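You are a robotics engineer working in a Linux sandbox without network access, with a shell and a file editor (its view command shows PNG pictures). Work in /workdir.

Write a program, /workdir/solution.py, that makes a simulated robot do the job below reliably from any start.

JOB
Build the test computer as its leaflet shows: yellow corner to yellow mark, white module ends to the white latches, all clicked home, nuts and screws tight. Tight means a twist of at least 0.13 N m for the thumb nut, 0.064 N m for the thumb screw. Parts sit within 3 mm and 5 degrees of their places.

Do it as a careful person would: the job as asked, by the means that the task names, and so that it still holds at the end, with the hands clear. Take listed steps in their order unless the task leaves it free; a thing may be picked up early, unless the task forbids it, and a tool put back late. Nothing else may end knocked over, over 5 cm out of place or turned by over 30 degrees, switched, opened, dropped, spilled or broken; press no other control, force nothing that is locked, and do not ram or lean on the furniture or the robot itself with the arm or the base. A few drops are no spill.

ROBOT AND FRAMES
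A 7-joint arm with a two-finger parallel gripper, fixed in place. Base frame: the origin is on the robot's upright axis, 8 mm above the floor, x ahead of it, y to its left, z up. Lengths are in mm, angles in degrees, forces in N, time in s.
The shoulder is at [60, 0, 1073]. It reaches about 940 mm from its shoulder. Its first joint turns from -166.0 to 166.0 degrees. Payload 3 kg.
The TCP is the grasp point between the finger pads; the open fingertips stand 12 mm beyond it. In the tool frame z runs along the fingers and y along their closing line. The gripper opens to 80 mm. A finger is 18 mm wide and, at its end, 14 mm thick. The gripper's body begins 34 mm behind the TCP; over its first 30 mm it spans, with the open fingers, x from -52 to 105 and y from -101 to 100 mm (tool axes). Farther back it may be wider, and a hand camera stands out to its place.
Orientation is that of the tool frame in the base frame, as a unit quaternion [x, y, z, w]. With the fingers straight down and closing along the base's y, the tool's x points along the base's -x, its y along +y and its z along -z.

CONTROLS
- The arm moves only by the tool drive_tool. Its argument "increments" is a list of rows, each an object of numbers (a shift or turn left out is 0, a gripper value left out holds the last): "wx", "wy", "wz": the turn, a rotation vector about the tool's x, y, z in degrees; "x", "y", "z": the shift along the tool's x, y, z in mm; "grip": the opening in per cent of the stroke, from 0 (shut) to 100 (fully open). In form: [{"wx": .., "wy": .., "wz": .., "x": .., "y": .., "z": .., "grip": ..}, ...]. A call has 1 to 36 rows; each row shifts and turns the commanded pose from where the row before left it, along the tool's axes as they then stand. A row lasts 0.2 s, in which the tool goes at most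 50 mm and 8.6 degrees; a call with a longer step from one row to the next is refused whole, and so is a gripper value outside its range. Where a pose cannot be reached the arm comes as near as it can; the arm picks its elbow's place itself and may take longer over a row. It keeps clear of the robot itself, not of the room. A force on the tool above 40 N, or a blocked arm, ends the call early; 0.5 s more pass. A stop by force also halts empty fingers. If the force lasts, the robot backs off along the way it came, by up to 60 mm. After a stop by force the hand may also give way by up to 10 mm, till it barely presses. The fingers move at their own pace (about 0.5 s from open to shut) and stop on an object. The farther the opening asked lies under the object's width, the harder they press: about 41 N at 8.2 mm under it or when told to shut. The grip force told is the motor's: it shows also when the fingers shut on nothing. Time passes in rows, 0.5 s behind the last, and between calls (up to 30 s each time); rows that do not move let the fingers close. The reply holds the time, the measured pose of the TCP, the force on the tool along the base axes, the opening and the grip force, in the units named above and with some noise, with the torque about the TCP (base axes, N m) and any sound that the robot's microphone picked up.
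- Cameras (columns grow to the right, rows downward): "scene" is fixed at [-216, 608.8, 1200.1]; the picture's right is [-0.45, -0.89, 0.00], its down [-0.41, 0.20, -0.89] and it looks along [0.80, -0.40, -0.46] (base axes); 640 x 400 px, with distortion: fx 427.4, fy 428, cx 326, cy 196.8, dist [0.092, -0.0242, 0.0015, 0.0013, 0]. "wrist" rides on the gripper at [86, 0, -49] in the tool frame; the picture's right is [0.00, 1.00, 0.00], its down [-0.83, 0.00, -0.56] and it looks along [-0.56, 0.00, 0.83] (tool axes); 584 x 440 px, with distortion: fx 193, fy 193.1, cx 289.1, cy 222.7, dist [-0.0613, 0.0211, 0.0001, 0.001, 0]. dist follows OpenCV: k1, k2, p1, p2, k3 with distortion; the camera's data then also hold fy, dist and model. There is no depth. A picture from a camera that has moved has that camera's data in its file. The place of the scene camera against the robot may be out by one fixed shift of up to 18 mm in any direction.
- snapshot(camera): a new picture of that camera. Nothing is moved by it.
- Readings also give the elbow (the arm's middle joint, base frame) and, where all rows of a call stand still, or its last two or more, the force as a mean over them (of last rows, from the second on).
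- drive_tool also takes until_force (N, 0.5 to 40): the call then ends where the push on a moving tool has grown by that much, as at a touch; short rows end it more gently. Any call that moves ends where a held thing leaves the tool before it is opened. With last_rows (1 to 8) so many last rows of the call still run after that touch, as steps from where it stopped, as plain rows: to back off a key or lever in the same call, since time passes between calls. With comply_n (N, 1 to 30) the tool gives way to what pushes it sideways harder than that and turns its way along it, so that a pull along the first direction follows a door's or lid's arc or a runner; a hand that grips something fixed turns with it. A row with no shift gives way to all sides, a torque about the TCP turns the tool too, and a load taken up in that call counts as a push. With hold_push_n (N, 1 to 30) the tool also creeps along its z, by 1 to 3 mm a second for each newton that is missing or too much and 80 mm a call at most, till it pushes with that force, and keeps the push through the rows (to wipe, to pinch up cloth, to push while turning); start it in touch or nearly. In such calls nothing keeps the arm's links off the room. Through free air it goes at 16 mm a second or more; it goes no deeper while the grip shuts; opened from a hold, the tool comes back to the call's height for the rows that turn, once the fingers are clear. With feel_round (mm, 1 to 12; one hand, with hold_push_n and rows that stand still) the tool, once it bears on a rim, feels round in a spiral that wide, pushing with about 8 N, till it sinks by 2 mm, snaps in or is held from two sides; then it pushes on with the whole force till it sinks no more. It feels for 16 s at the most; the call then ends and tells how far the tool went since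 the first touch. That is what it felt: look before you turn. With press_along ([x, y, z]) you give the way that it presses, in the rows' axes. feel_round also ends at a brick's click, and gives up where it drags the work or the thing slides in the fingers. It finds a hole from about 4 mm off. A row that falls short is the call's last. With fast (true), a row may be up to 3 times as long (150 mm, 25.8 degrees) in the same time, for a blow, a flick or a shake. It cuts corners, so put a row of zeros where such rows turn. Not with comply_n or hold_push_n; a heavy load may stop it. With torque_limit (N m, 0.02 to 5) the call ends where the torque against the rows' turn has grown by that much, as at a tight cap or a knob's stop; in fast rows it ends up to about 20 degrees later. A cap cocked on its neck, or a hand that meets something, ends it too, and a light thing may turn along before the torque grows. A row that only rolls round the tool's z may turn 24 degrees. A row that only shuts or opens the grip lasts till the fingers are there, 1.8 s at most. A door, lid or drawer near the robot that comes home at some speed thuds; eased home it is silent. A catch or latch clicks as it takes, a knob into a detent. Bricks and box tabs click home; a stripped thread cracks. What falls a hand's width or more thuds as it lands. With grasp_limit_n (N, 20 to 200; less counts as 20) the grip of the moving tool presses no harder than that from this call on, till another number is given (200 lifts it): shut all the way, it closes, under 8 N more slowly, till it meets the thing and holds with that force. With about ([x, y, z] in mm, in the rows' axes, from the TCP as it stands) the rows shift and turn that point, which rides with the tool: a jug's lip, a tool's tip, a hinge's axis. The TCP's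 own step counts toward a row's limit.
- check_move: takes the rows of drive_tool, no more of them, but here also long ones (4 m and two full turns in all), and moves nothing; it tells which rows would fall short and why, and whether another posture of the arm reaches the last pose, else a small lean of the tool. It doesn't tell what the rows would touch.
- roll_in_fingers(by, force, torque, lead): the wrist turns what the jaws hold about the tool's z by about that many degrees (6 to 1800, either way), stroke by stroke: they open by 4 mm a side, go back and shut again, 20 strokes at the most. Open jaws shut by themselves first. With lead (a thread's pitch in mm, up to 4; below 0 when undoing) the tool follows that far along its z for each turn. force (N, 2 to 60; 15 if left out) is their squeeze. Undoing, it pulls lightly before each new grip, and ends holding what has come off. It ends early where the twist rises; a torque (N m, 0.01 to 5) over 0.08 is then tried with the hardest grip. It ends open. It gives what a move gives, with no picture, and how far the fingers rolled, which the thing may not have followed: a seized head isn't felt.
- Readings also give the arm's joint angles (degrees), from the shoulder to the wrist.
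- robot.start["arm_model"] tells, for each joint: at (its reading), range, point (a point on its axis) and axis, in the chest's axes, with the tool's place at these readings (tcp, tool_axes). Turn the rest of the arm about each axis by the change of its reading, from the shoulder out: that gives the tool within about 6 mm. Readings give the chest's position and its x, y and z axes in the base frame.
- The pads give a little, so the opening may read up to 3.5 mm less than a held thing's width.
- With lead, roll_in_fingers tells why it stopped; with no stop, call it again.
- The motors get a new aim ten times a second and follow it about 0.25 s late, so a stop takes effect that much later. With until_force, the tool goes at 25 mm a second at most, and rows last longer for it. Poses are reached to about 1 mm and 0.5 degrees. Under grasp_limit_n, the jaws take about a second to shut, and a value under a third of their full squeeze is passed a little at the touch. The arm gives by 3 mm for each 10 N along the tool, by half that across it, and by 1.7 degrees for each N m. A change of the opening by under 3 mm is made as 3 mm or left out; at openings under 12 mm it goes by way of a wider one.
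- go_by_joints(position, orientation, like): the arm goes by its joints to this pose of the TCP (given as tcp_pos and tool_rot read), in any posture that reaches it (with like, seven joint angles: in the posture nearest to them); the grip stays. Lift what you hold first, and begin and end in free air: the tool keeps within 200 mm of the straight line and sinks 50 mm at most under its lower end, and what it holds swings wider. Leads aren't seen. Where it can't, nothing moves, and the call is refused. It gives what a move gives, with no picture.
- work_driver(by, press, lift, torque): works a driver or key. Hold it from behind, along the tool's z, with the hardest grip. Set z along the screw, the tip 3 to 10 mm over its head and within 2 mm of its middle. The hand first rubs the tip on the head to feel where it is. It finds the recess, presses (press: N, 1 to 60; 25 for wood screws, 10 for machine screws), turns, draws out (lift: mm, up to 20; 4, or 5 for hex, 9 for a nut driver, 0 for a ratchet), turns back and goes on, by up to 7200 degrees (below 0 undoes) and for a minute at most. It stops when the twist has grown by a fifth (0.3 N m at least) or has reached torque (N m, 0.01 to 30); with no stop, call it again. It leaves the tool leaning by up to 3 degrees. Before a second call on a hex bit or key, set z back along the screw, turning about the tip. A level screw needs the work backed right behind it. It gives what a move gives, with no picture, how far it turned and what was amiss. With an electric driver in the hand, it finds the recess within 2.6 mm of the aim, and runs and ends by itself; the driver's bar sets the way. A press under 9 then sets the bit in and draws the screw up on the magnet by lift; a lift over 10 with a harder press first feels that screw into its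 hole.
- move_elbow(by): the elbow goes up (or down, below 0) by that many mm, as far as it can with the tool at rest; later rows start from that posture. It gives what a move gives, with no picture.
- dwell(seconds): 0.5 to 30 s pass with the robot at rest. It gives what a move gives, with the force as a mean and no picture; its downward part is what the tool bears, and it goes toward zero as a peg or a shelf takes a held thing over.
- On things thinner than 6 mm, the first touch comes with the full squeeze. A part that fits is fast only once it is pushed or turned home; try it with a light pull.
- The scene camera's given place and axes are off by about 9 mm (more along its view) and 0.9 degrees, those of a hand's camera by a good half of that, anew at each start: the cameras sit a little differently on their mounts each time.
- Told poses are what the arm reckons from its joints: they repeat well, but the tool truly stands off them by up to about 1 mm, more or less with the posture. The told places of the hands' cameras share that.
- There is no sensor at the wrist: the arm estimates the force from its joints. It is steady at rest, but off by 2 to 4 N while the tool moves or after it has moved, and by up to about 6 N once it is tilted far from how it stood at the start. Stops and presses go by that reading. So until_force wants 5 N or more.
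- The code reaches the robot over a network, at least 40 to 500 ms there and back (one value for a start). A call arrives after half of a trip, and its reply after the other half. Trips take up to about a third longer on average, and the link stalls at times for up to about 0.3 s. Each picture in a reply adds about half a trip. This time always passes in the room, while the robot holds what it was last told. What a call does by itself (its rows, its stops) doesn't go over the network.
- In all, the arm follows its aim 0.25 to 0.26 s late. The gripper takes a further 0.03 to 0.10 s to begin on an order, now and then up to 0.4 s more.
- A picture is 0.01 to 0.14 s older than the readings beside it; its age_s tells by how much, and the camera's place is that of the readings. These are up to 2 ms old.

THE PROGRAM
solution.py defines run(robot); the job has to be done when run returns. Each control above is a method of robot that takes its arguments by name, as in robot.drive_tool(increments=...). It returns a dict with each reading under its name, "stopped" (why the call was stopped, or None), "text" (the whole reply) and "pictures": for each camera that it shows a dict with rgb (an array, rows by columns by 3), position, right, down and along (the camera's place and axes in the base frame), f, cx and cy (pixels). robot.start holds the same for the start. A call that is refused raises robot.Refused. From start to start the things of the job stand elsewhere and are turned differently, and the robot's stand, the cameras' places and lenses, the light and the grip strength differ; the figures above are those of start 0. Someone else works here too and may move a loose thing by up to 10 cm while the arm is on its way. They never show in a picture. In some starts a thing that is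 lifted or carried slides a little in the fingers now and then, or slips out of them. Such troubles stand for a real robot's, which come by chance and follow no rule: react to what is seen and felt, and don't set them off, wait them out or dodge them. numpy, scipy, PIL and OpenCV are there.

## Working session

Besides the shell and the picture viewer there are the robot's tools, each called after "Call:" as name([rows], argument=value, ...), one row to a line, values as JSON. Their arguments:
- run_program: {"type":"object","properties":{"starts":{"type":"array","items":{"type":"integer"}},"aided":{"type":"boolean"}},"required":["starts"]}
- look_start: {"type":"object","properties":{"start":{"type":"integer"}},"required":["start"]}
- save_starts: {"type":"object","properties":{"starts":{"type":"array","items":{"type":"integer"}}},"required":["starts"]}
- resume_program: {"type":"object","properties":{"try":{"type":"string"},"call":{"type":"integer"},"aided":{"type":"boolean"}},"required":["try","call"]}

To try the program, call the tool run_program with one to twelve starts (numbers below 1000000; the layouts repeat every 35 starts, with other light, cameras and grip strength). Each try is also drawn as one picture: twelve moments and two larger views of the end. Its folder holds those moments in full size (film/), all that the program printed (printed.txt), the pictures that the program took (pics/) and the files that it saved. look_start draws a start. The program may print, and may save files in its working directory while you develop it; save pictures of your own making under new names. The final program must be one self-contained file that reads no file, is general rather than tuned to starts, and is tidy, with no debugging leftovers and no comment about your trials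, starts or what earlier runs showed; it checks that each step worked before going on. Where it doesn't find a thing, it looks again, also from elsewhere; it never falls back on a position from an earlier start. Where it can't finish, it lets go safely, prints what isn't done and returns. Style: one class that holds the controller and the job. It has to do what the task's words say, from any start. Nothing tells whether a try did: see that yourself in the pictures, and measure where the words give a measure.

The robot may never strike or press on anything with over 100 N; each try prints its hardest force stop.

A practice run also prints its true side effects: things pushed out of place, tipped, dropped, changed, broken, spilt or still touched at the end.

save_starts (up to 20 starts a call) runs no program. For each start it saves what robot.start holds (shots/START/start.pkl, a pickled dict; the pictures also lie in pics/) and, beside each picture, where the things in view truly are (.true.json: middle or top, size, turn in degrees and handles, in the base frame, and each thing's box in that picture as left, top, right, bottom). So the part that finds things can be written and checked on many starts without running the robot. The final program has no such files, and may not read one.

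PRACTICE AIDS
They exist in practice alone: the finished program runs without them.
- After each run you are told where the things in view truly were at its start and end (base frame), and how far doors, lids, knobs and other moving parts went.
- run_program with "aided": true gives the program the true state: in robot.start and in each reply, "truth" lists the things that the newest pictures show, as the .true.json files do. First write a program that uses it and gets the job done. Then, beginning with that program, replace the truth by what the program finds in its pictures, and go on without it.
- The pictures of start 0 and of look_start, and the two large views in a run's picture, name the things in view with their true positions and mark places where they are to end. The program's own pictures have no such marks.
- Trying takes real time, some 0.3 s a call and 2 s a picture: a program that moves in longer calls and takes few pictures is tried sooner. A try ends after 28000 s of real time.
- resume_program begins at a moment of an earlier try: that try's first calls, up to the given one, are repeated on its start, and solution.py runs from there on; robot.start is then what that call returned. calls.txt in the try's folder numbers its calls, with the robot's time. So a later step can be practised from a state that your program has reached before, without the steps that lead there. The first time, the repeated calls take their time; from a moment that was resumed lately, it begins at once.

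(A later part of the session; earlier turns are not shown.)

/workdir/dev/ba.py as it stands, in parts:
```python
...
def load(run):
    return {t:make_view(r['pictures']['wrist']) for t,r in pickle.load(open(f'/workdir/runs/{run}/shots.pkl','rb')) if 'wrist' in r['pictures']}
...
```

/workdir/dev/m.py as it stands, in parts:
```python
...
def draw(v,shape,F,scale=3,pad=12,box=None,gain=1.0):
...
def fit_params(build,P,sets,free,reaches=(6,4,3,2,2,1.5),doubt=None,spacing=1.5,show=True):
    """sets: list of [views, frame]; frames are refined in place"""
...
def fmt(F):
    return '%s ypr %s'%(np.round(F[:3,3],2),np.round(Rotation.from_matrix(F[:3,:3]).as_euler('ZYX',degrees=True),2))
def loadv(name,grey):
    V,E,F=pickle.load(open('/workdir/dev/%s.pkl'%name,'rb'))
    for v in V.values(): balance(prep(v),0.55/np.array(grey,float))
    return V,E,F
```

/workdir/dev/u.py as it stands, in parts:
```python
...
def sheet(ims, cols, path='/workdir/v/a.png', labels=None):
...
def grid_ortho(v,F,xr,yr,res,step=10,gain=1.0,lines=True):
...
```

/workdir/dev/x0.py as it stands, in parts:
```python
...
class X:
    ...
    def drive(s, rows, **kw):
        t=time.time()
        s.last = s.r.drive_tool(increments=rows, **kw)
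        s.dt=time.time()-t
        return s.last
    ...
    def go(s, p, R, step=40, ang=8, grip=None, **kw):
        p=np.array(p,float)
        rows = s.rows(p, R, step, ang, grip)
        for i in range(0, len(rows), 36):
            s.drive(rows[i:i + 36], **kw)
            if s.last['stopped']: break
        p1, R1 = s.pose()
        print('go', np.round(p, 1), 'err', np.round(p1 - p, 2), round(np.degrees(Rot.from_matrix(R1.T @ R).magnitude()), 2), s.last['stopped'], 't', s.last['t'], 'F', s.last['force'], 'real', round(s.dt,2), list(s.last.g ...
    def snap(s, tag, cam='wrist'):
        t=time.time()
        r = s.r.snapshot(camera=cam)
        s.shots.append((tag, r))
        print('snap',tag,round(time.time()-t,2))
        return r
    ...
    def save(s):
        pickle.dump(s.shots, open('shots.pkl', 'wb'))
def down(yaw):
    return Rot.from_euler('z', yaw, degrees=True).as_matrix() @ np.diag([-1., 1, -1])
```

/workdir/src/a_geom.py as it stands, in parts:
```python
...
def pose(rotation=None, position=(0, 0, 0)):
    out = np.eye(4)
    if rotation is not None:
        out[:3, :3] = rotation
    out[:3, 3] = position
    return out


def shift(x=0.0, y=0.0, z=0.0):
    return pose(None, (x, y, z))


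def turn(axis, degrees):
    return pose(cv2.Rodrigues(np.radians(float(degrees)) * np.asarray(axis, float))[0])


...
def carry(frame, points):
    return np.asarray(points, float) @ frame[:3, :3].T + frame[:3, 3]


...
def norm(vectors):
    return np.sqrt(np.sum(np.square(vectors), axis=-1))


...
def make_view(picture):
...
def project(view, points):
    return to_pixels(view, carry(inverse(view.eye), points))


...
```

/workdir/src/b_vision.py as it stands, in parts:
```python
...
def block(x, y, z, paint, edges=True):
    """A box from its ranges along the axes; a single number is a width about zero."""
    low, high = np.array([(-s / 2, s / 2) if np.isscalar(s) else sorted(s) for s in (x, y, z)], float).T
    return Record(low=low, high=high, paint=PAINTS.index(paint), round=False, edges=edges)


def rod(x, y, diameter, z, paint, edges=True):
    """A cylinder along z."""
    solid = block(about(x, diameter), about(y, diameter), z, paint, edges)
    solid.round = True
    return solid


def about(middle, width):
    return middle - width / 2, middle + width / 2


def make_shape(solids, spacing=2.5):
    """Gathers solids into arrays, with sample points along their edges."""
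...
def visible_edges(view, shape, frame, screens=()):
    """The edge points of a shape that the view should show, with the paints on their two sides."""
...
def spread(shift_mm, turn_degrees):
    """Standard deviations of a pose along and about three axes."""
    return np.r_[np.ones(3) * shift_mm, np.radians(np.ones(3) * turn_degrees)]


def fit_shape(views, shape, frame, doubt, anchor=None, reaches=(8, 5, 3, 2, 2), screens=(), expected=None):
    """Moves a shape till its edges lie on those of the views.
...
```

View /workdir/v/a.png

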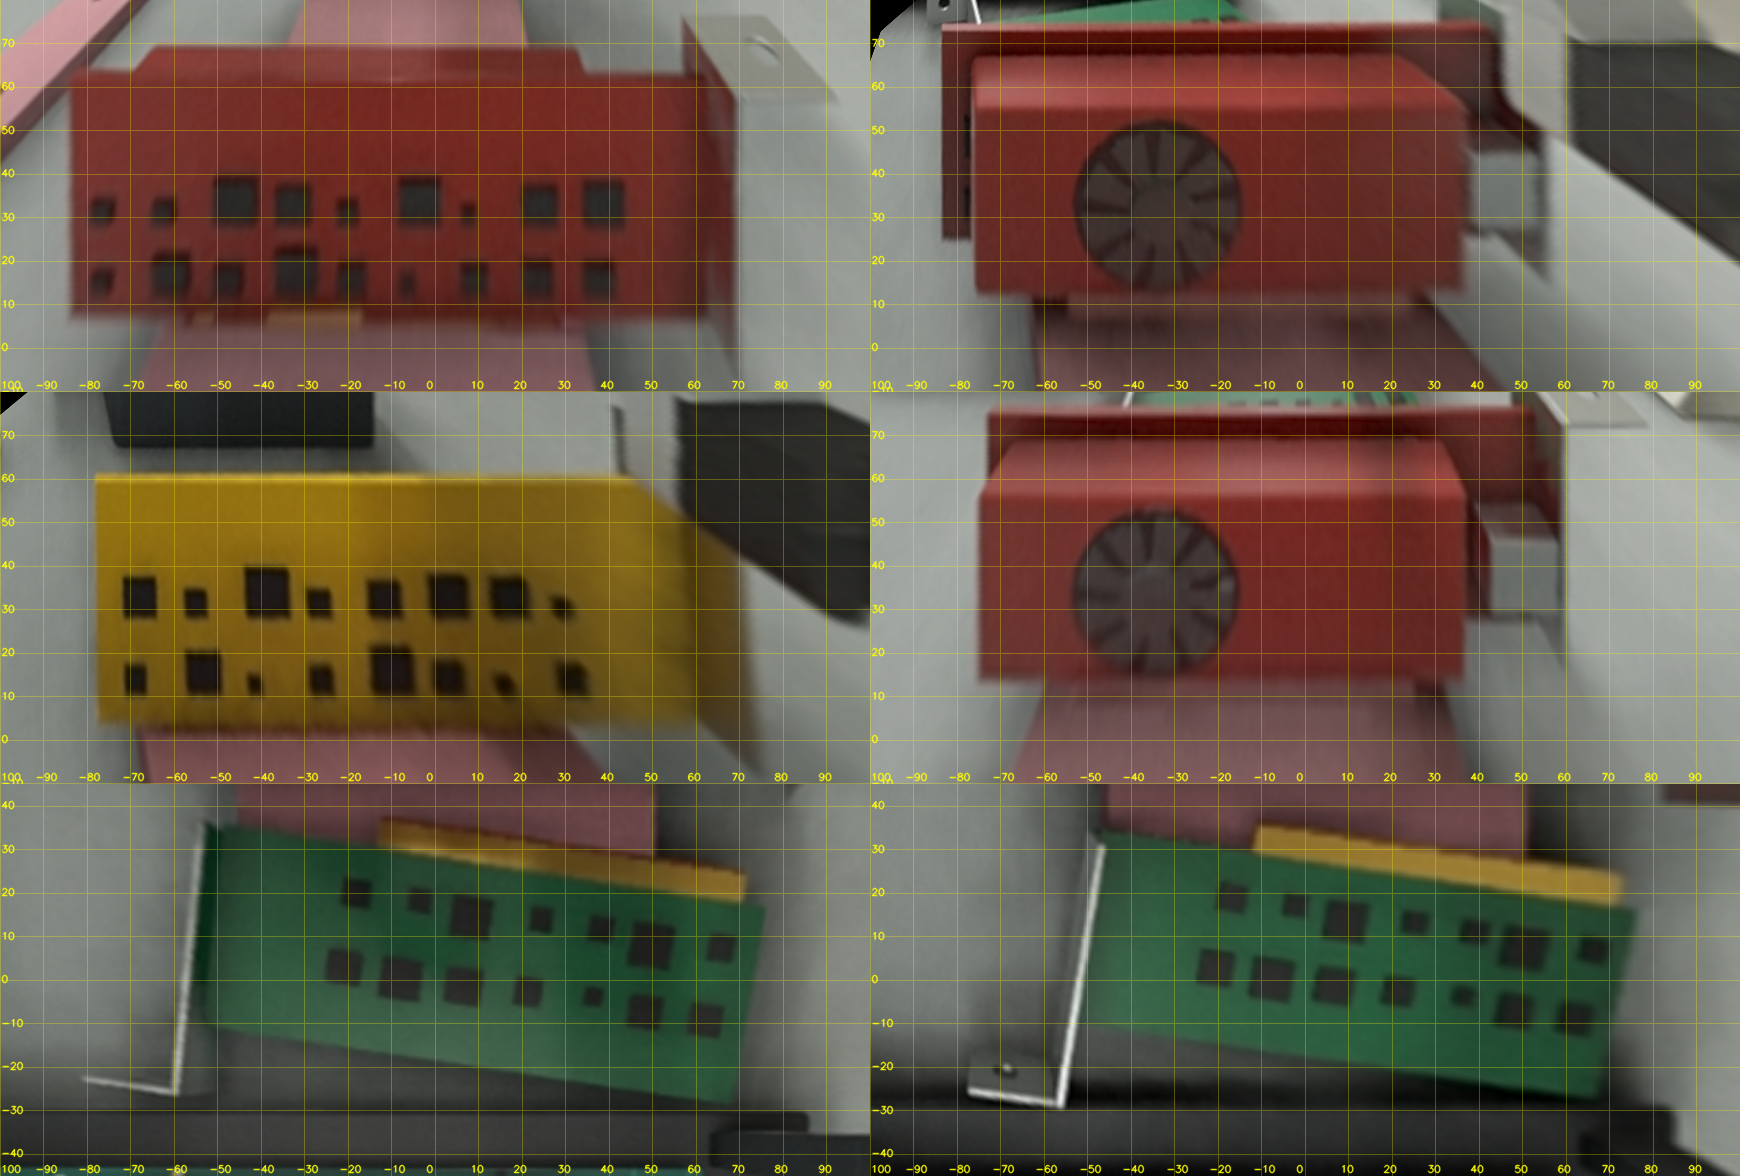

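```bash
cd /workdir/dev; cat > f3.py <<'EOF'
from m import *
V,E4,F4=loadv('s4',(142,148,144)); T=743.6
def sel(*n): return [v for t,v in V.items() if t.split('_')[0] in n]
ims=[]
def do(name,build,P,views,F,fixed=(),doubt=None,nshow=3,frames=None,**kw):
    print('--',name)
    sets=[[views,f] for f in (frames or [F])]
    for s in sets: s[1],sc=fit_shape(views,make_shape(build(Record(**P)),1.5),s[1],spread((5,5,.01),(.01,.01,5)) if doubt is None else doubt,anchor=s[1])
    P=fit_params(build,P,sets,[k for k in P if k not in fixed],doubt=spread((5,5,.01),(.01,.01,5)) if doubt is None else doubt,reaches=(4,3,2,2,1.5),**kw)
    for s in sets: print(fmt(s[1]),round(sc,2))
    sh=make_shape(build(Record(**P)),1.5)
    vs=sorted(views,key=lambda v:-np.prod(np.ptp(np.r_[visible_edges(v,sh,sets[0][1]).pixels,project(v,carry(sets[0][1],sh.middle))[None]],axis=0)))
    ims.extend(draw(v,sh,sets[0][1],290,gain=1.3,pad=6) for v in vs[:nshow])
def card(paint,gfx=False):
    def b(p):
        S=[block(1.6,(p.y0,78),(7,p.h),paint),block(1.7,(p.g0,p.g1),(p.gz,7),'yellow'),block(p.w,(78,p.b1),(p.bz,69),'metal'),block(p.w,(p.b1,p.t1),(p.tz,69),'metal'),rod(0,p.hy,p.hd,(69,69.05),'any'),block((p.px,-.8),(p.py,78),(p.pz0,p.pz1),'metal')]
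        if gfx: S+=[block((p.sx,-.8),(p.sy0,p.sy1),(p.sz0,p.sz1),paint)]
        return S
    return b
C=dict(y0=-67,h=63,g0=-42.5,g1=42.5,gz=0,w=18,b1=80,bz=7,t1=100,tz=67.5,hy=90,hd=5,px=-8,py=62,pz0=24,pz1=42)
cv=sel('gfx','snd')
do('gfx',card('red',1),dict(C,sx=-13,sy0=-59,sy1=54,sz0=13,sz1=56),cv,shift(37,589,750)@turn(Z,-13)@shift(2,-16.5,0),doubt=spread(3,3),fixed=('g0','g1','gz'))
do('snd',card('yellow'),dict(C,y0=-57,h=60),cv,shift(-49,615,785)@turn(Z,-13)@turn(Y,-3)@shift(0,-21.5,-35),doubt=spread(3,3),fixed=('g0','g1','gz'))
do('net',card('green'),dict(C,y0=-47,h=52),cv,shift(83,561,756)@turn(Z,-13+180-8)@turn(Y,-95)@shift(0,-26.5,-34.5),doubt=spread(3,3))
do('cpu',lambda p:[block(p.a,p.a,(p.z0,p.z1),'green'),block(p.b,p.b,(p.z1,p.z2),'white'),block(p.f,p.f,(0,p.fz),'pink'),block(p.g,p.g,(p.fz,p.z0),'pink')],dict(a=37.5,b=33,z0=13,z1=14.5,z2=17.3,f=44,fz=4,g=22),sel('cpu','nut'),shift(458,265,T)@turn(Z,-4))
do('fan',lambda p:[block(p.a,p.b,(0,p.h),'black'),rod(0,0,p.d,(p.h,p.h+.1),'copper')],dict(a=60,b=50,h=16,d=44),sel('fan','sink'),shift(611,329,T)@turn(Z,-35))
def sink(p):
    S=[block(p.a,p.b,(p.z0,p.z1),'metal'),block(p.ew,p.el,(p.e0,p.e1),'metal')]+[rod(0,s*p.hy,p.hd,(p.e1,p.e1+.05),'black') for s in(-1,1)]
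    for a in(-1,1):
        for b in(-1,1): S+=[block((a*p.kx0,a*p.kx1),(b*p.ky2,b*p.ky1),(p.z1,p.kz),'black'),block((a*p.kx2,a*p.kx1),(b*p.ky0,b*p.ky1),(p.z1,p.kz),'black')]
    return S
do('sink',sink,dict(a=80,b=56,z0=5,z1=35,ew=22,el=124,e0=4,e1=7,hy=52,hd=7,kx0=30.5,kx1=33,kx2=23,ky0=25.5,ky1=28,ky2=18,kz=41),sel('sink','fan','mod'),shift(668,411,T)@turn(Z,-105),nshow=6)
do('stick',lambda p:[block(p.a,p.b,(p.z0,p.z1),'orange'),block(p.f,p.g,(0,p.fz),'pink')],dict(a=18,b=9,z0=17,z1=50,f=40,g=30,fz=15),sel('stick','fan'),shift(570,245,T)@turn(Z,4))
do('mod',lambda p:[block(p.a,(p.w,p.l),(p.z0,p.z1),'blue'),block(p.b,(-p.l,p.w),(p.z2,p.z3),'white')],dict(a=6,b=6.2,l=66.5,w=-53,z0=14,z1=44,z2=14,z3=44),sel('mod'),None,frames=[shift(x,y,T)@turn(Z,-7) for x,y in((487,487),(513,484),(539,481),(565,478))],doubt=spread((3,3,.01),(.1,2,3)))
do('tray',lambda p:[block(p.a,p.b,(0,p.z1),'pink')]+[block(about(x,6),133,(14,44),'blue',False) for x in(-39,-13,13,39)],dict(a=104,b=150,z1=12),sel('mod','sink'),shift(526,482.5,T)@turn(Z,-7))
do('nut',lambda p:[rod(0,0,p.d,(p.z0,16),'metal'),rod(0,0,p.D,(16,p.z1),'yellow')],dict(d=11,D=18,z0=0,z1=30),sel('nut','cpu'),shift(510,324,753)@turn(Z,105)@turn(Y,-90)@shift(0,0,-15),doubt=spread(3,(5,5,.01)))
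do('screw',lambda p:[rod(0,0,p.e,(p.z0,p.z1),'metal'),rod(0,0,p.d,(p.z1,13),'metal'),rod(0,0,p.D,(13,p.z2),'metal')],dict(e=3.5,d=7,D=14,z0=0,z1=7,z2=25),sel('screw'),shift(162,312,751)@turn(Z,71)@turn(Y,-90)@shift(0,0,-12.5),doubt=spread(3,(5,5,.01)))
sheet(ims,6)
EOF
time python3 f3.py
```

```text
-- gfx
y0=-68.71, h=63.49, w=17.93, b1=78.02, bz=9.36, t1=99.19, tz=68.94, hy=90.27, hd=4.99, px=-7.95, py=60.86, pz0=23.49?, pz1=40.08?, sx=-12.55, sy0=-60.45, sy1=52.16, sz0=14.86, sz1=57.23
[ 34.69 573.76 748.5 ] ypr [-13.12   0.11   0.07] 0.28
-- snd
y0=-56.41, h=59.73, w=17.96, b1=78.14, bz=9.23, t1=99.43, tz=68.39, hy=90.73, hd=5.17, px=-7.47, py=61.17?, pz0=23.50?, pz1=41.18?
[-52.24 593.68 749.08] ypr [-13.22  -3.01  -0.07] 0.28
-- net
y0=-46.11, h=52.69, g0=-40.24, g1=43.59, gz=0.67, w=17.35, b1=80.06, bz=9.35, t1=99.66, tz=68.82, hy=90.00?, hd=5.00?, px=-8.00?, py=62.00?, pz0=24.00?, pz1=42.00?
[ 60.69 597.99 758.  ] ypr [-14.1  -84.41 172.53] 0.27
-- cpu
a=36.23, b=32.17, z0=11.61, z1=11.71, z2=16.36, f=44.06, fz=2.66, g=22.18?
[458.26 265.23 743.6 ] ypr [-3.61 -0.    0.  ] 0.12
-- fan
a=60.13, b=50.20, h=13.97, d=43.92
[610.74 328.85 743.6 ] ypr [-34.96  -0.    -0.  ] 0.31
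-- sink
a=77.84, b=55.72, z0=5.54, z1=35.59, ew=21.23, el=123.85, e0=5.51, e1=5.87, hy=52.03, hd=6.06, kx0=30.53, kx1=32.54, kx2=23.52, ky0=25.37, ky1=27.71, ky2=18.31, kz=40.33
[667.6  410.25 743.6 ] ypr [-105.13   -0.      0.  ] 0.37
-- stick
a=16.90, b=8.33, z0=15.02?, z1=48.50, f=39.90, g=30.18, fz=13.74
[569.92 244.82 743.6 ] ypr [ 3.66  0.   -0.  ] 0.27
-- mod
a=5.92, b=6.28, l=65.83, w=-52.00, z0=10.56, z1=43.28, z2=20.73, z3=43.42
[487.29 486.51 743.6 ] ypr [-6.95  0.12  0.05] 0.19
[512.95 483.38 743.6 ] ypr [-6.9   0.13  0.05] 0.19
[538.79 480.28 743.59] ypr [-6.97 -0.07  0.07] 0.19
[564.47 477.09 743.42] ypr [-7.01 -0.18  0.05] 0.19
-- tray
a=104.56, b=144.43, z1=12.51
[526.33 482.1  743.6 ] ypr [-6.93  0.   -0.  ] 0.3
-- nut
d=11.67, D=17.23, z0=-0.34, z1=29.39
[506.21 338.03 752.06] ypr [-74.36 -89.1  179.59] 0.42
-- screw
e=2.47?, d=5.67?, D=12.32, z0=-0.54, z1=6.98, z2=23.73
[166.12 323.48 749.58] ypr [ 68.18 -89.52   0.8 ] 0.29
real	0m5.062s
user	0m6.386s
sys	0m0.304s
```

View /workdir/v/a.png

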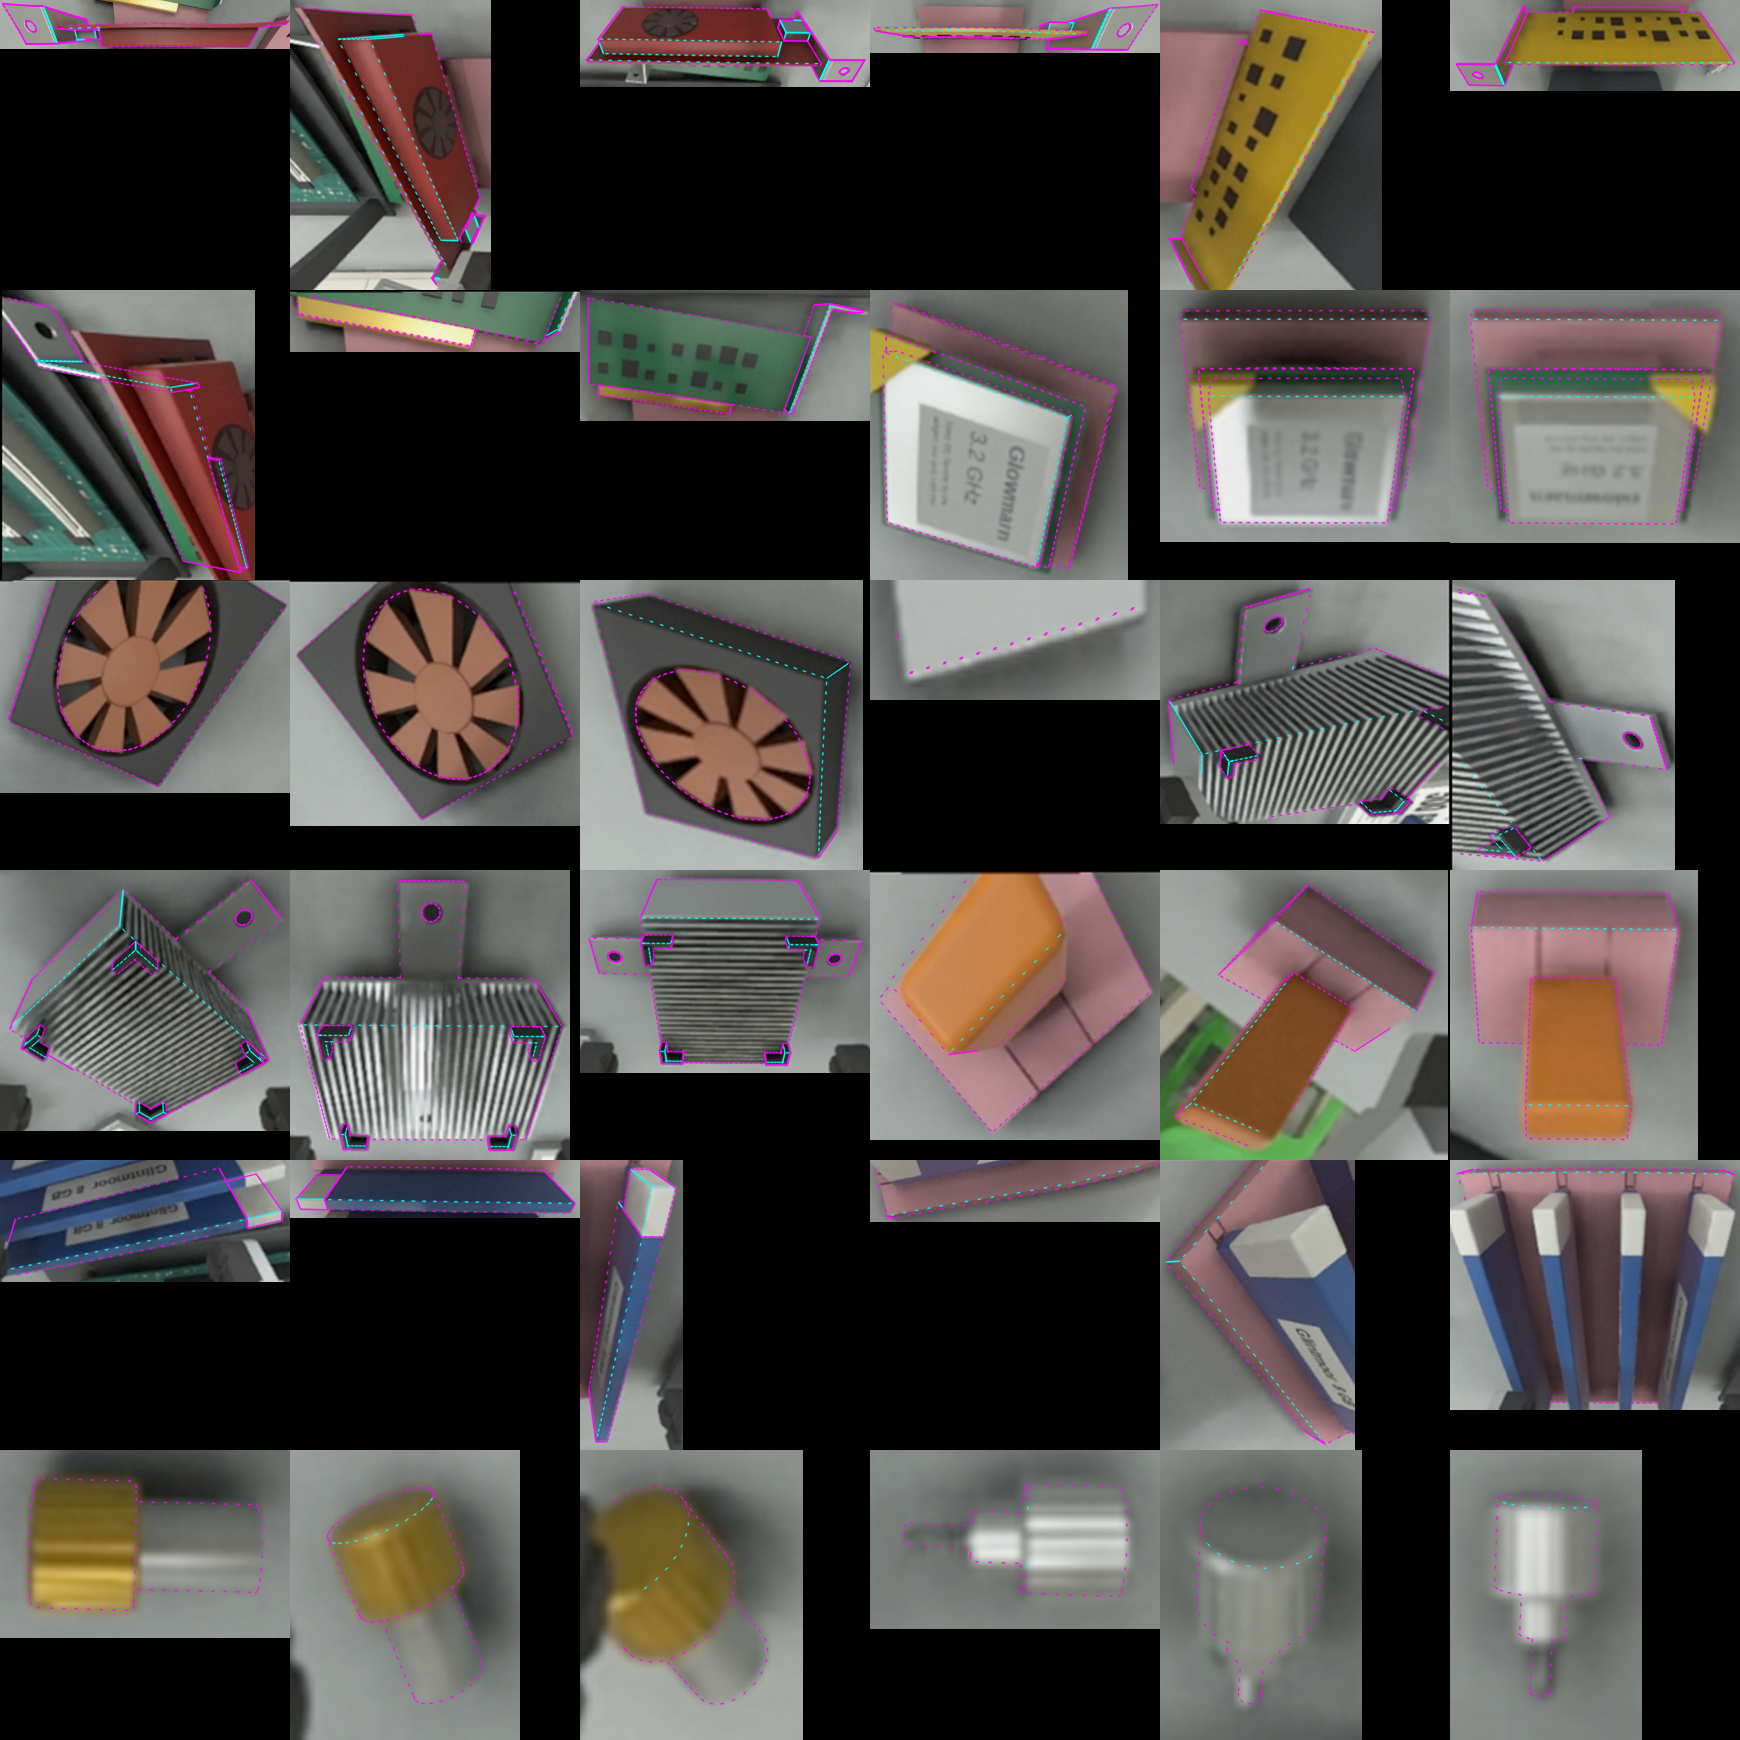

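```bash
cd /workdir
cat dev/x0.py > solution.py; cat >> solution.py <<'EOF'
def run(robot):
    x = X(robot)
    sc=robot.start['pictures']['scene']
    def show(t): print(t,x.last['t'],x.last['tcp_pos'],x.last['tool_rot'],x.last['force'],x.last['joint angles'])
    show('start')
    x.drive([dict(y=40)]*3); show('y120')
    for i in range(3): x.last=robot.dwell(seconds=0.5); show('dwell')
    x.drive([dict(y=-40)]*3); show('y-120')
    x.drive([dict(y=0)]); show('0')
    x.drive([dict(y=0)]*3); show('0')
    for i in range(4): x.drive([dict(y=0.3)]); show('0.3')
    for i in range(3): x.drive([dict(x=0.3)]); show('x0.3')
    for i in range(3): x.drive([dict(z=-0.3)]); show('z0.3')
    for i in range(2): x.drive([dict(wy=0.3)]); show('wy0.3')
    x.drive([dict(wy=-0.6)])
    for g in (50,20,10,5,0,100):
        x.drive([dict(grip=g)]); print(g,x.last['t'],x.last['opening'],x.last['grip_force'])
        x.snap('g%d'%g)
    r=robot.check_move(increments=[dict(x=-200),dict(x=-200),dict(x=-200),dict(wz=170)]); print(r)
    r=robot.check_move(increments=[dict(x=-20),dict(wz=200)]); print(r)
    r=robot.check_move(increments=[dict(x=-20)]); print(r)
    c=sc['position']+sc['along']*620; c[2]=sc['position'][2]-330
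    c=sc['position']+np.r_[sc['along'][:2]/np.linalg.norm(sc['along'][:2])*480,-270]
    yaw=np.degrees(np.arctan2(-sc['along'][1],-sc['along'][0]))
    for a in (0,45,90,135,180):
        x.go(c,down(yaw+a)); r=x.snap('h%d'%a,'scene'); r['last']=x.last
    x.go(c,down(yaw+90))
    for k,R in enumerate([Rot.from_rotvec(np.radians(60)*sc['right']).as_matrix()@down(yaw+90),Rot.from_rotvec(np.radians(-25)*sc['right']).as_matrix()@down(yaw+90),Rot.from_rotvec(np.radians(-25)*sc['right']).as_matrix()@down(yaw)][1:]):
        x.go(c+[0,0,20],R); r=x.snap('t%d'%k,'scene'); r['last']=x.last
    x.last=robot.go_by_joints(position=[450,250,1050],orientation=[0,1,0,0]); print(x.last['text'])
    x.save()
EOF
```

```text
(no output)
```

Call:
run_program(starts=[4], aided=true)

```text
start 4: the program ran to its end; ended at 46 s after 51 calls; force stops 0; side effects: none; picture: runs/007_start4/film.png
truly, at the start (base frame, mm): processor middle [458.0, 265.0, 759.0], turned -4.0 degrees; heat sink middle [668.0, 411.0, 765.0], turned -105.0 degrees; thumb nut middle [510.0, 324.0, 753.0], turned 105.0 degrees; thumb nut middle [687.0, 249.0, 753.0], turned -154.0 degrees; cooler fan middle [611.0, 329.0, 752.0], turned -35.0 degrees; long memory module middle [487.0, 487.0, 769.0], turned -7.0 degrees; long memory module middle [513.0, 484.0, 769.0], turned -7.0 degrees; long memory module middle [539.0, 481.0, 769.0], turned -7.0 degrees; long memory module middle [565.0, 478.0, 769.0], turned -7.0 degrees; graphics card middle [37.0, 589.0, 785.0], turned -13.0 degrees; network card middle [83.0, 561.0, 756.0], turned -13.0 degrees; sound card middle [-49.0, 615.0, 785.0], turned -13.0 degrees; thumb screw middle [336.0, 662.0, 751.0], turned 105.0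 degrees; thumb screw middle [162.0, 312.0, 751.0], turned 71.0 degrees; thumb screw middle [-137.0, 519.0, 751.0], turned 138.0 degrees; boot stick middle [570.0, 245.0, 771.0], turned 4.0 degrees
truly, at the end (base frame, mm): processor middle [458.0, 265.0, 759.0], turned -4.0 degrees; heat sink middle [668.0, 411.0, 765.0], turned -105.0 degrees; thumb nut middle [510.0, 324.0, 753.0], turned 105.0 degrees; thumb nut middle [687.0, 249.0, 753.0], turned -154.0 degrees; cooler fan middle [611.0, 329.0, 752.0], turned -35.0 degrees; long memory module middle [487.0, 487.0, 769.0], turned -7.0 degrees; long memory module middle [513.0, 484.0, 769.0], turned -7.0 degrees; long memory module middle [539.0, 481.0, 769.0], turned -7.0 degrees; long memory module middle [565.0, 478.0, 769.0], turned -7.0 degrees; graphics card middle [37.0, 589.0, 785.0], turned -13.0 degrees; network card middle [83.0, 561.0, 756.0], turned -13.0 degrees; sound card middle [-49.0, 615.0, 785.0], turned -13.0 degrees; thumb screw middle [336.0, 662.0, 751.0], turned 105.0 degrees; thumb screw middle [162.0, 312.0, 751.0], turned 71.0 degrees; thumb screw middle [-137.0, 519.0, 751.0], turned 138.0 degrees; boot stick middle [570.0, 245.0, 771.0], turned 4.0 degrees
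emory module', 'centre': [539.0, 481.0, 769.0], 'size': [6.0, 133.0, 38.0], 'yaw': -7.0, 'tilt': 0, 'foot_top_z': [750.0, 788.0]}, {'name': 'long memory module', 'centre': [565.0, 478.0, 769.0], 'size': [6.0, 133.0, 38.0], 'yaw': -7.0, 'tilt': 0, 'foot_top_z': [750.0, 788.0]}, {'name': 'graphics card', 'centre': [37.0, 589.0, 785.0], 'size': [22.0, 168.0, 69.0], 'yaw': -13.0, 'tilt': 0, 'foot_top_z': [750.0, 819.0]}, {'name': 'network card', 'centre': [83.0, 561.0, 756.0], 'size': [18.0, 147.0, 69.0], 'yaw': -13.0, 'tilt': 95, 'foot_top_z': [742.0, 769.0]}, {'name': 'sound card', 'centre': [-49.0, 615.0, 785.0], 'size': [18.0, 157.0, 69.0], 'yaw': -13.0, 'tilt': 3, 'foot_top_z': [750.0, 819.0]}, {'name': 'thumb screw', 'centre': [336.0, 662.0, 751.0], 'size': [14.0, 14.0, 25.0], 'yaw': 105.0, 'tilt': 90, 'foot_top_z': [744.0, 758.0]}, {'name': 'thumb screw', 'centre': [162.0, 312.0, 751.0], 'size': [14.0, 14.0, 25.0], 'yaw': 71.0, 'tilt': 90, 'foot_top_z': [744.0, 758.0]}, {'name': 'thumb screw', 'centre': [-137.0, 519.0, 751.0], 'size': [14.0, 14.0, 25.0], 'yaw': 138.0, 'tilt': 90, 'foot_top_z': [744.0, 758.0]}, {'name': 'boot stick', 'centre': [570.0, 245.0, 771.0], 'size': [18.0, 9.0, 45.0], 'yaw': 4.0, 'tilt': 0, 'foot_top_z': [749.0, 794.0]}], 'pictures': {}}
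go [662.5 190.3 945.6] err [ 0.12 -1.01  0.6 ] 0.4 None t 28.8 F [-0.9, -2.4, 2.2] real 1.92 []
snap h0 0.63
go [662.5 190.3 945.6] err [-0.08  0.79  0.1 ] 0.26 None t 30.7 F [-1.3, -1.8, 1.3] real 0.82 []
snap h45 0.43
go [662.5 190.3 945.6] err [-0.48 -0.21  0.1 ] 0.21 None t 32.5 F [-1.0, 0.0, 1.8] real 0.84 []
snap h90 0.47
go [662.5 190.3 945.6] err [-0.28 -0.01  0.5 ] 0.12 None t 34.5 F [-2.8, 0.0, 0.6] real 0.89 []
snap h135 0.46
go [662.5 190.3 945.6] err [ 0.62  0.49 -0.2 ] 0.34 None t 36.3 F [-0.8, -1.4, -0.1] real 0.74 []
snap h180 0.45
go [662.5 190.3 945.6] err [-0.78 -0.11 -0.9 ] 0.57 None t 39.4 F [-1.9, -0.9, 0.9] real 1.16 []
go [662.5 190.3 965.6] err [ 0.12 -0.71  0.8 ] 0.27 None t 40.7 F [1.3, -2.0, -0.9] real 0.58 []
snap t0 0.48
go [662.5 190.3 965.6] err [0.22 0.29 0.2 ] 0.28 None t 43.8 F [1.1, -2.5, 0.9] real 1.25 []
snap t1 0.47
t: 45.5
tcp_pos: [449.6, 250.3, 1050.3]
tool_rot: [-0.001, 1.0, 0.001, 0.0]
force: [0.0, -1.6, 1.1]
ft_torque: [0.26, 0.0, -0.06]
opening: 80.1
grip_force: 0.0
joint angles: [46.9, -13.5, -13.7, 136.5, -3.7, 56.6, 35.5]
elbow: [76.9, -10.0, 1398.9]
chest position: [0.1, 0.1, 1073.2]
chest axes: [[1.0, 0.0, 0.0], [0.0, 1.0, 0.0], [0.0, 0.0, 1.0]]
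```

```bash
cd /workdir; sed "s/'truth'.*//" runs/007_start4/printed.txt | head -30 | cut -c1-900; python3 -c "
import sys; sys.path.insert(0,'dev')
from m import *
S=dict(pickle.load(open('runs/007_start4/shots.pkl','rb')))
ims=[]
for k,R in (('h0',[[0,1,0],[0,0,-1],[-1,0,0]]),('h90',[[1,0,0],[0,0,-1],[0,1,0]]),('t0',[[1,0,0],[0,0,-1],[0,1,0]]),('h180',[[0,1,0],[0,0,-1],[-1,0,0]])):
    r=S[k]; v=make_view(r['pictures']['scene']); T=pose(Rotation.from_quat(r['last']['tool_rot']).as_matrix(),r['last']['tcp_pos'])
    ims.append(grid_ortho(v,T@pose(np.array(R).T),(-140,140),(-30,260),0.4,step=20,gain=1.2))
sheet(ims,2)
sheet([S['g%d'%g]['pictures']['wrist']['rgb'][230:,100:480] for g in (100,50,20,10,5,0)],3,'v/b.png')
"
```

```text
start 0.0 [-8.2, 431.6, 1075.0] [0.0, 1.0, 0.0, 0.0] [0.0, 0.0, 0.0] [49.4, -27.8, 45.4, 137.8, 21.7, 64.3, 81.5]
y120 1.3 [-7.5, 552.1, 1074.9] [0.0, 1.0, -0.001, 0.0] [-2.0, -3.6, 0.2] [38.6, 2.6, 59.1, 116.3, -2.5, 62.5, 98.8]
dwell 2.4 [-7.6, 551.9, 1074.9] [0.0, 1.0, 0.0, 0.0] [-2.3, -3.1, -0.2] [38.6, 2.4, 59.0, 116.4, -2.3, 62.4, 98.7]
dwell 3.4 [-7.6, 551.9, 1074.9] [0.0, 1.0, 0.0, 0.0] [-2.3, -3.0, -0.3] [38.6, 2.4, 59.0, 116.4, -2.3, 62.4, 98.7]
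dwell 4.5 [-7.6, 551.9, 1074.9] [0.0, 1.0, 0.0, 0.0] [-2.3, -3.1, -0.3] [38.6, 2.4, 59.0, 116.4, -2.3, 62.4, 98.7]
y-120 5.6 [-7.8, 431.3, 1075.3] [0.001, 1.0, 0.003, -0.001] [-1.0, -2.2, -0.4] [49.7, -28.0, 45.0, 138.0, 21.8, 64.0, 81.4]
0 6.4 [-8.2, 431.8, 1075.3] [0.0, 1.0, 0.0, 0.0] [-0.2, -1.7, 0.0] [49.7, -27.7, 45.1, 137.7, 21.5, 64.3, 81.6]
0 7.6 [-8.3, 431.7, 1075.3] [0.0, 1.0, 0.0, 0.0] [-0.1, -1.7, 0.0] [49.7, -27.7, 45.1, 137.7, 21.5, 64.3, 81.6]
0.3 8.3 [-8.3, 431.8, 1075.3] [0.0, 1.0, 0.0, 0.0] [-0.1, -1.7, 0.0] [49.7, -27.7, 45.1, 137.7, 21.5, 64.3, 81.6]
0.3 9.1 [-8.3, 431.8, 1075.3] [0.0, 1.0, 0.0, 0.0] [-0.2, -1.7, 0.0] [49.7, -27.7, 45.1, 137.7, 21.5, 64.3, 81.6]
0.3 9.8 [-8.3, 431.8, 1075.3] [0.0, 1.0, 0.0, 0.0] [-0.2, -1.7, 0.0] [49.7, -27.7, 45.1, 137.7, 21.5, 64.3, 81.6]
0.3 10.6 [-8.7, 433.3, 1075.3] [0.0, 1.0, 0.0, 0.0] [-1.9, -2.4, 1.6] [49.5, -27.4, 45.3, 137.5, 21.3, 64.2, 81.8]
x0.3 11.4 [-8.7, 433.2, 1075.3] [0.0, 1.0, 0.0, 0.0] [-2.0, -2.5, 1.6] [49.5, -27.4, 45.3, 137.5, 21.4, 64.2, 81.8]
x0.3 12.1 [-8.7, 433.2, 1075.3] [0.0, 1.0, 0.0, 0.0] [-2.0, -2.5, 1.7] [49.5, -27.4, 45.3, 137.5, 21.4, 64.2, 81.8]
x0.3 12.9 [-8.7, 433.2, 1075.3] [0.0, 1.0, 0.0, 0.0] [-1.8, -2.5, 1.6] [49.5, -27.4, 45.3, 137.5, 21.4, 64.2, 81.8]
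z0.3 13.6 [-8.7, 433.2, 1075.3] [0.0, 1.0, 0.0, 0.0] [-1.9, -2.5, 1.7] [49.5, -27.4, 45.3, 137.5, 21.4, 64.2, 81.8]
z0.3 14.4 [-8.7, 433.2, 1075.3] [0.0, 1.0, 0.0, 0.0] [-1.9, -2.5, 1.7] [49.5, -27.4, 45.3, 137.5, 21.4, 64.2, 81.8]
z0.3 15.2 [-8.7, 433.2, 1075.3] [0.0, 1.0, 0.0, 0.0] [-2.0, -2.5, 1.7] [49.5, -27.4, 45.3, 137.5, 21.4, 64.2, 81.8]
wy0.3 15.9 [-8.7, 433.2, 1075.3] [0.0, 1.0, 0.0, 0.0] [-1.8, -2.5, 1.7] [49.5, -27.4, 45.3, 137.5, 21.4, 64.2, 81.8]
wy0.3 16.7 [-9.5, 432.9, 1076.2] [0.0, 1.0, 0.003, -0.004] [-0.6, -2.7, 0.8] [49.8, -27.6, 45.0, 137.6, 21.9, 64.2, 81.5]
50 18.4 40.0 0.0
snap g50 0.5
20 19.4 16.0 0.0
snap g20 0.44
10 20.5 8.0 0.1
snap g10 0.42
5 21.6 4.1 0.0
snap g5 0.4
0 22.9 0.0 28.6
snap g0 0.56
```

View /workdir/v/a.png

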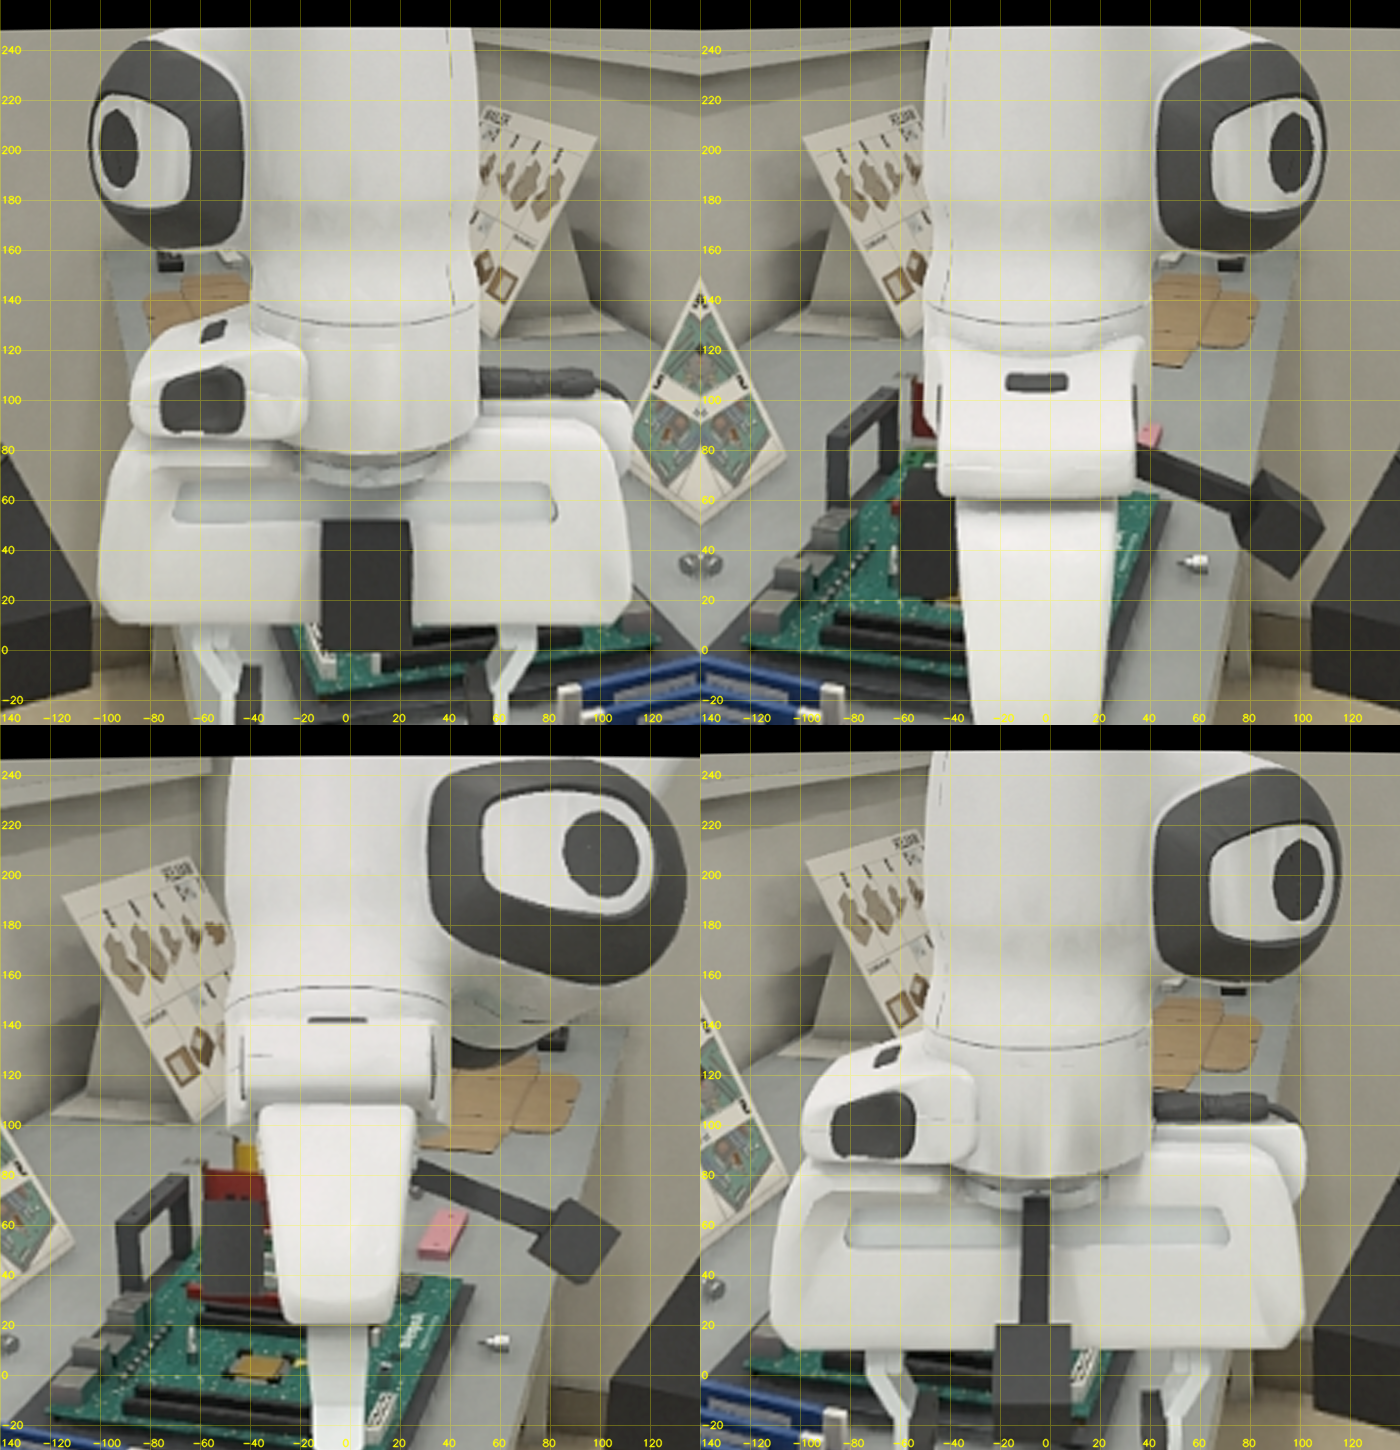

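```bash
cd /workdir; sed "s/'truth'.*//" runs/007_start4/printed.txt | sed -n 31,36p | cut -c1-1200
cat dev/x0.py > solution.py; cat >> solution.py <<'EOF'
def run(robot):
    x = X(robot)
    rng=np.random.default_rng(0)
    cmd=np.array(robot.start['tcp_pos'],float); R=down(0)
    def path(pts):
        nonlocal cmd
        rows=[]
        for p in pts:
            d=R.T@(p-cmd); rows.append(dict(x=float(d[0]),y=float(d[1]),z=float(d[2]))); cmd=np.array(p)
        x.drive(rows)
    def err(goal):
        p,Q=x.pose(); return np.r_[p-goal,np.degrees(Rot.from_matrix(Q@R.T).as_rotvec())]
    np.set_printoptions(precision=2,suppress=True)
    path(np.linspace(cmd,[280,450,900],10)[1:])
    for mode in ('plain','hold','slow','dither','dither2','down'):
        E=[];F=[]
        for k in range(6):
            g=np.array([280,450,900])+rng.uniform(-30,30,3)
            pts=list(np.linspace(cmd,g,4)[1:])
            if mode=='hold': pts+=[g]*3
            if mode=='slow':
                d=(cmd-g)/np.linalg.norm(cmd-g); pts=pts[:-1]+[g+d*a for a in (5,2.5,1.2,.5,0)]
            if mode=='dither': pts+=[g+np.array([np.cos(i*2.2),np.sin(i*2.2),np.cos(i*np.pi)*.7])*2.5*(1-i/10) for i in range(11)]
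            if mode=='dither2': pts+=[g+np.array([np.cos(i*1.3),np.sin(i*1.3),np.cos(i*1.9)*.7])*1.5*(1-i/16) for i in range(17)]
            if mode=='down': pts=[p+[0,0,15] for p in pts]+[g+[0,0,a] for a in (12,9,6,4,2,1,0)]
            path(pts); E.append(err(g)); F.append(x.last['force'])
        print(mode,'mean',np.mean(E,0),'sd',np.std(E,0),'F',np.mean(F,0),np.std(F,0))
    g=cmd.copy()
    for ax in range(3):
        for k in range(10):
            path([cmd+np.eye(3)[ax]*0.4*(1 if k<6 else -1)]); print(ax,cmd-g,err(g),x.last['force'])
    for k in range(3):
        x.last=robot.dwell(seconds=2); print(err(g))
    for k in range(3):
        path([cmd]*10); print(err(g))
EOF
```

```text
100 24.2 80.1 0.0
snap g100 0.42
{'stopped': None, 'text': 'would fall short: row 4 (row 4: joint 7 at its end (1 is at the shoulder); short by 0.0 mm and 57.0 degrees; another posture of the arm reaches the last pose)', 'would fall short': 'row 4 (row 4: joint 7 at its end (1 is at the shoulder); short by 0.0 mm and 57.0 degrees; another posture of the arm reaches the last pose)', 
{'stopped': None, 'text': "would fall short: row 2 (row 2: the arm would meet the robot's body; short by 0.0 mm and 157.0 degrees; another posture of the arm reaches the last pose)", 'would fall short': "row 2 (row 2: the arm would meet the robot's body; short by 0.0 mm and 157.0 degrees; another posture of the arm reaches the last pose)", 
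{'stopped': None, 'text': 'every row is in reach', 'every row is in reach': '', 
go [662.5 190.3 945.6] err [ 0.12 -1.01  0.6 ] 0.4 None t 28.8 F [-0.9, -2.4, 2.2] real 1.92 []
```

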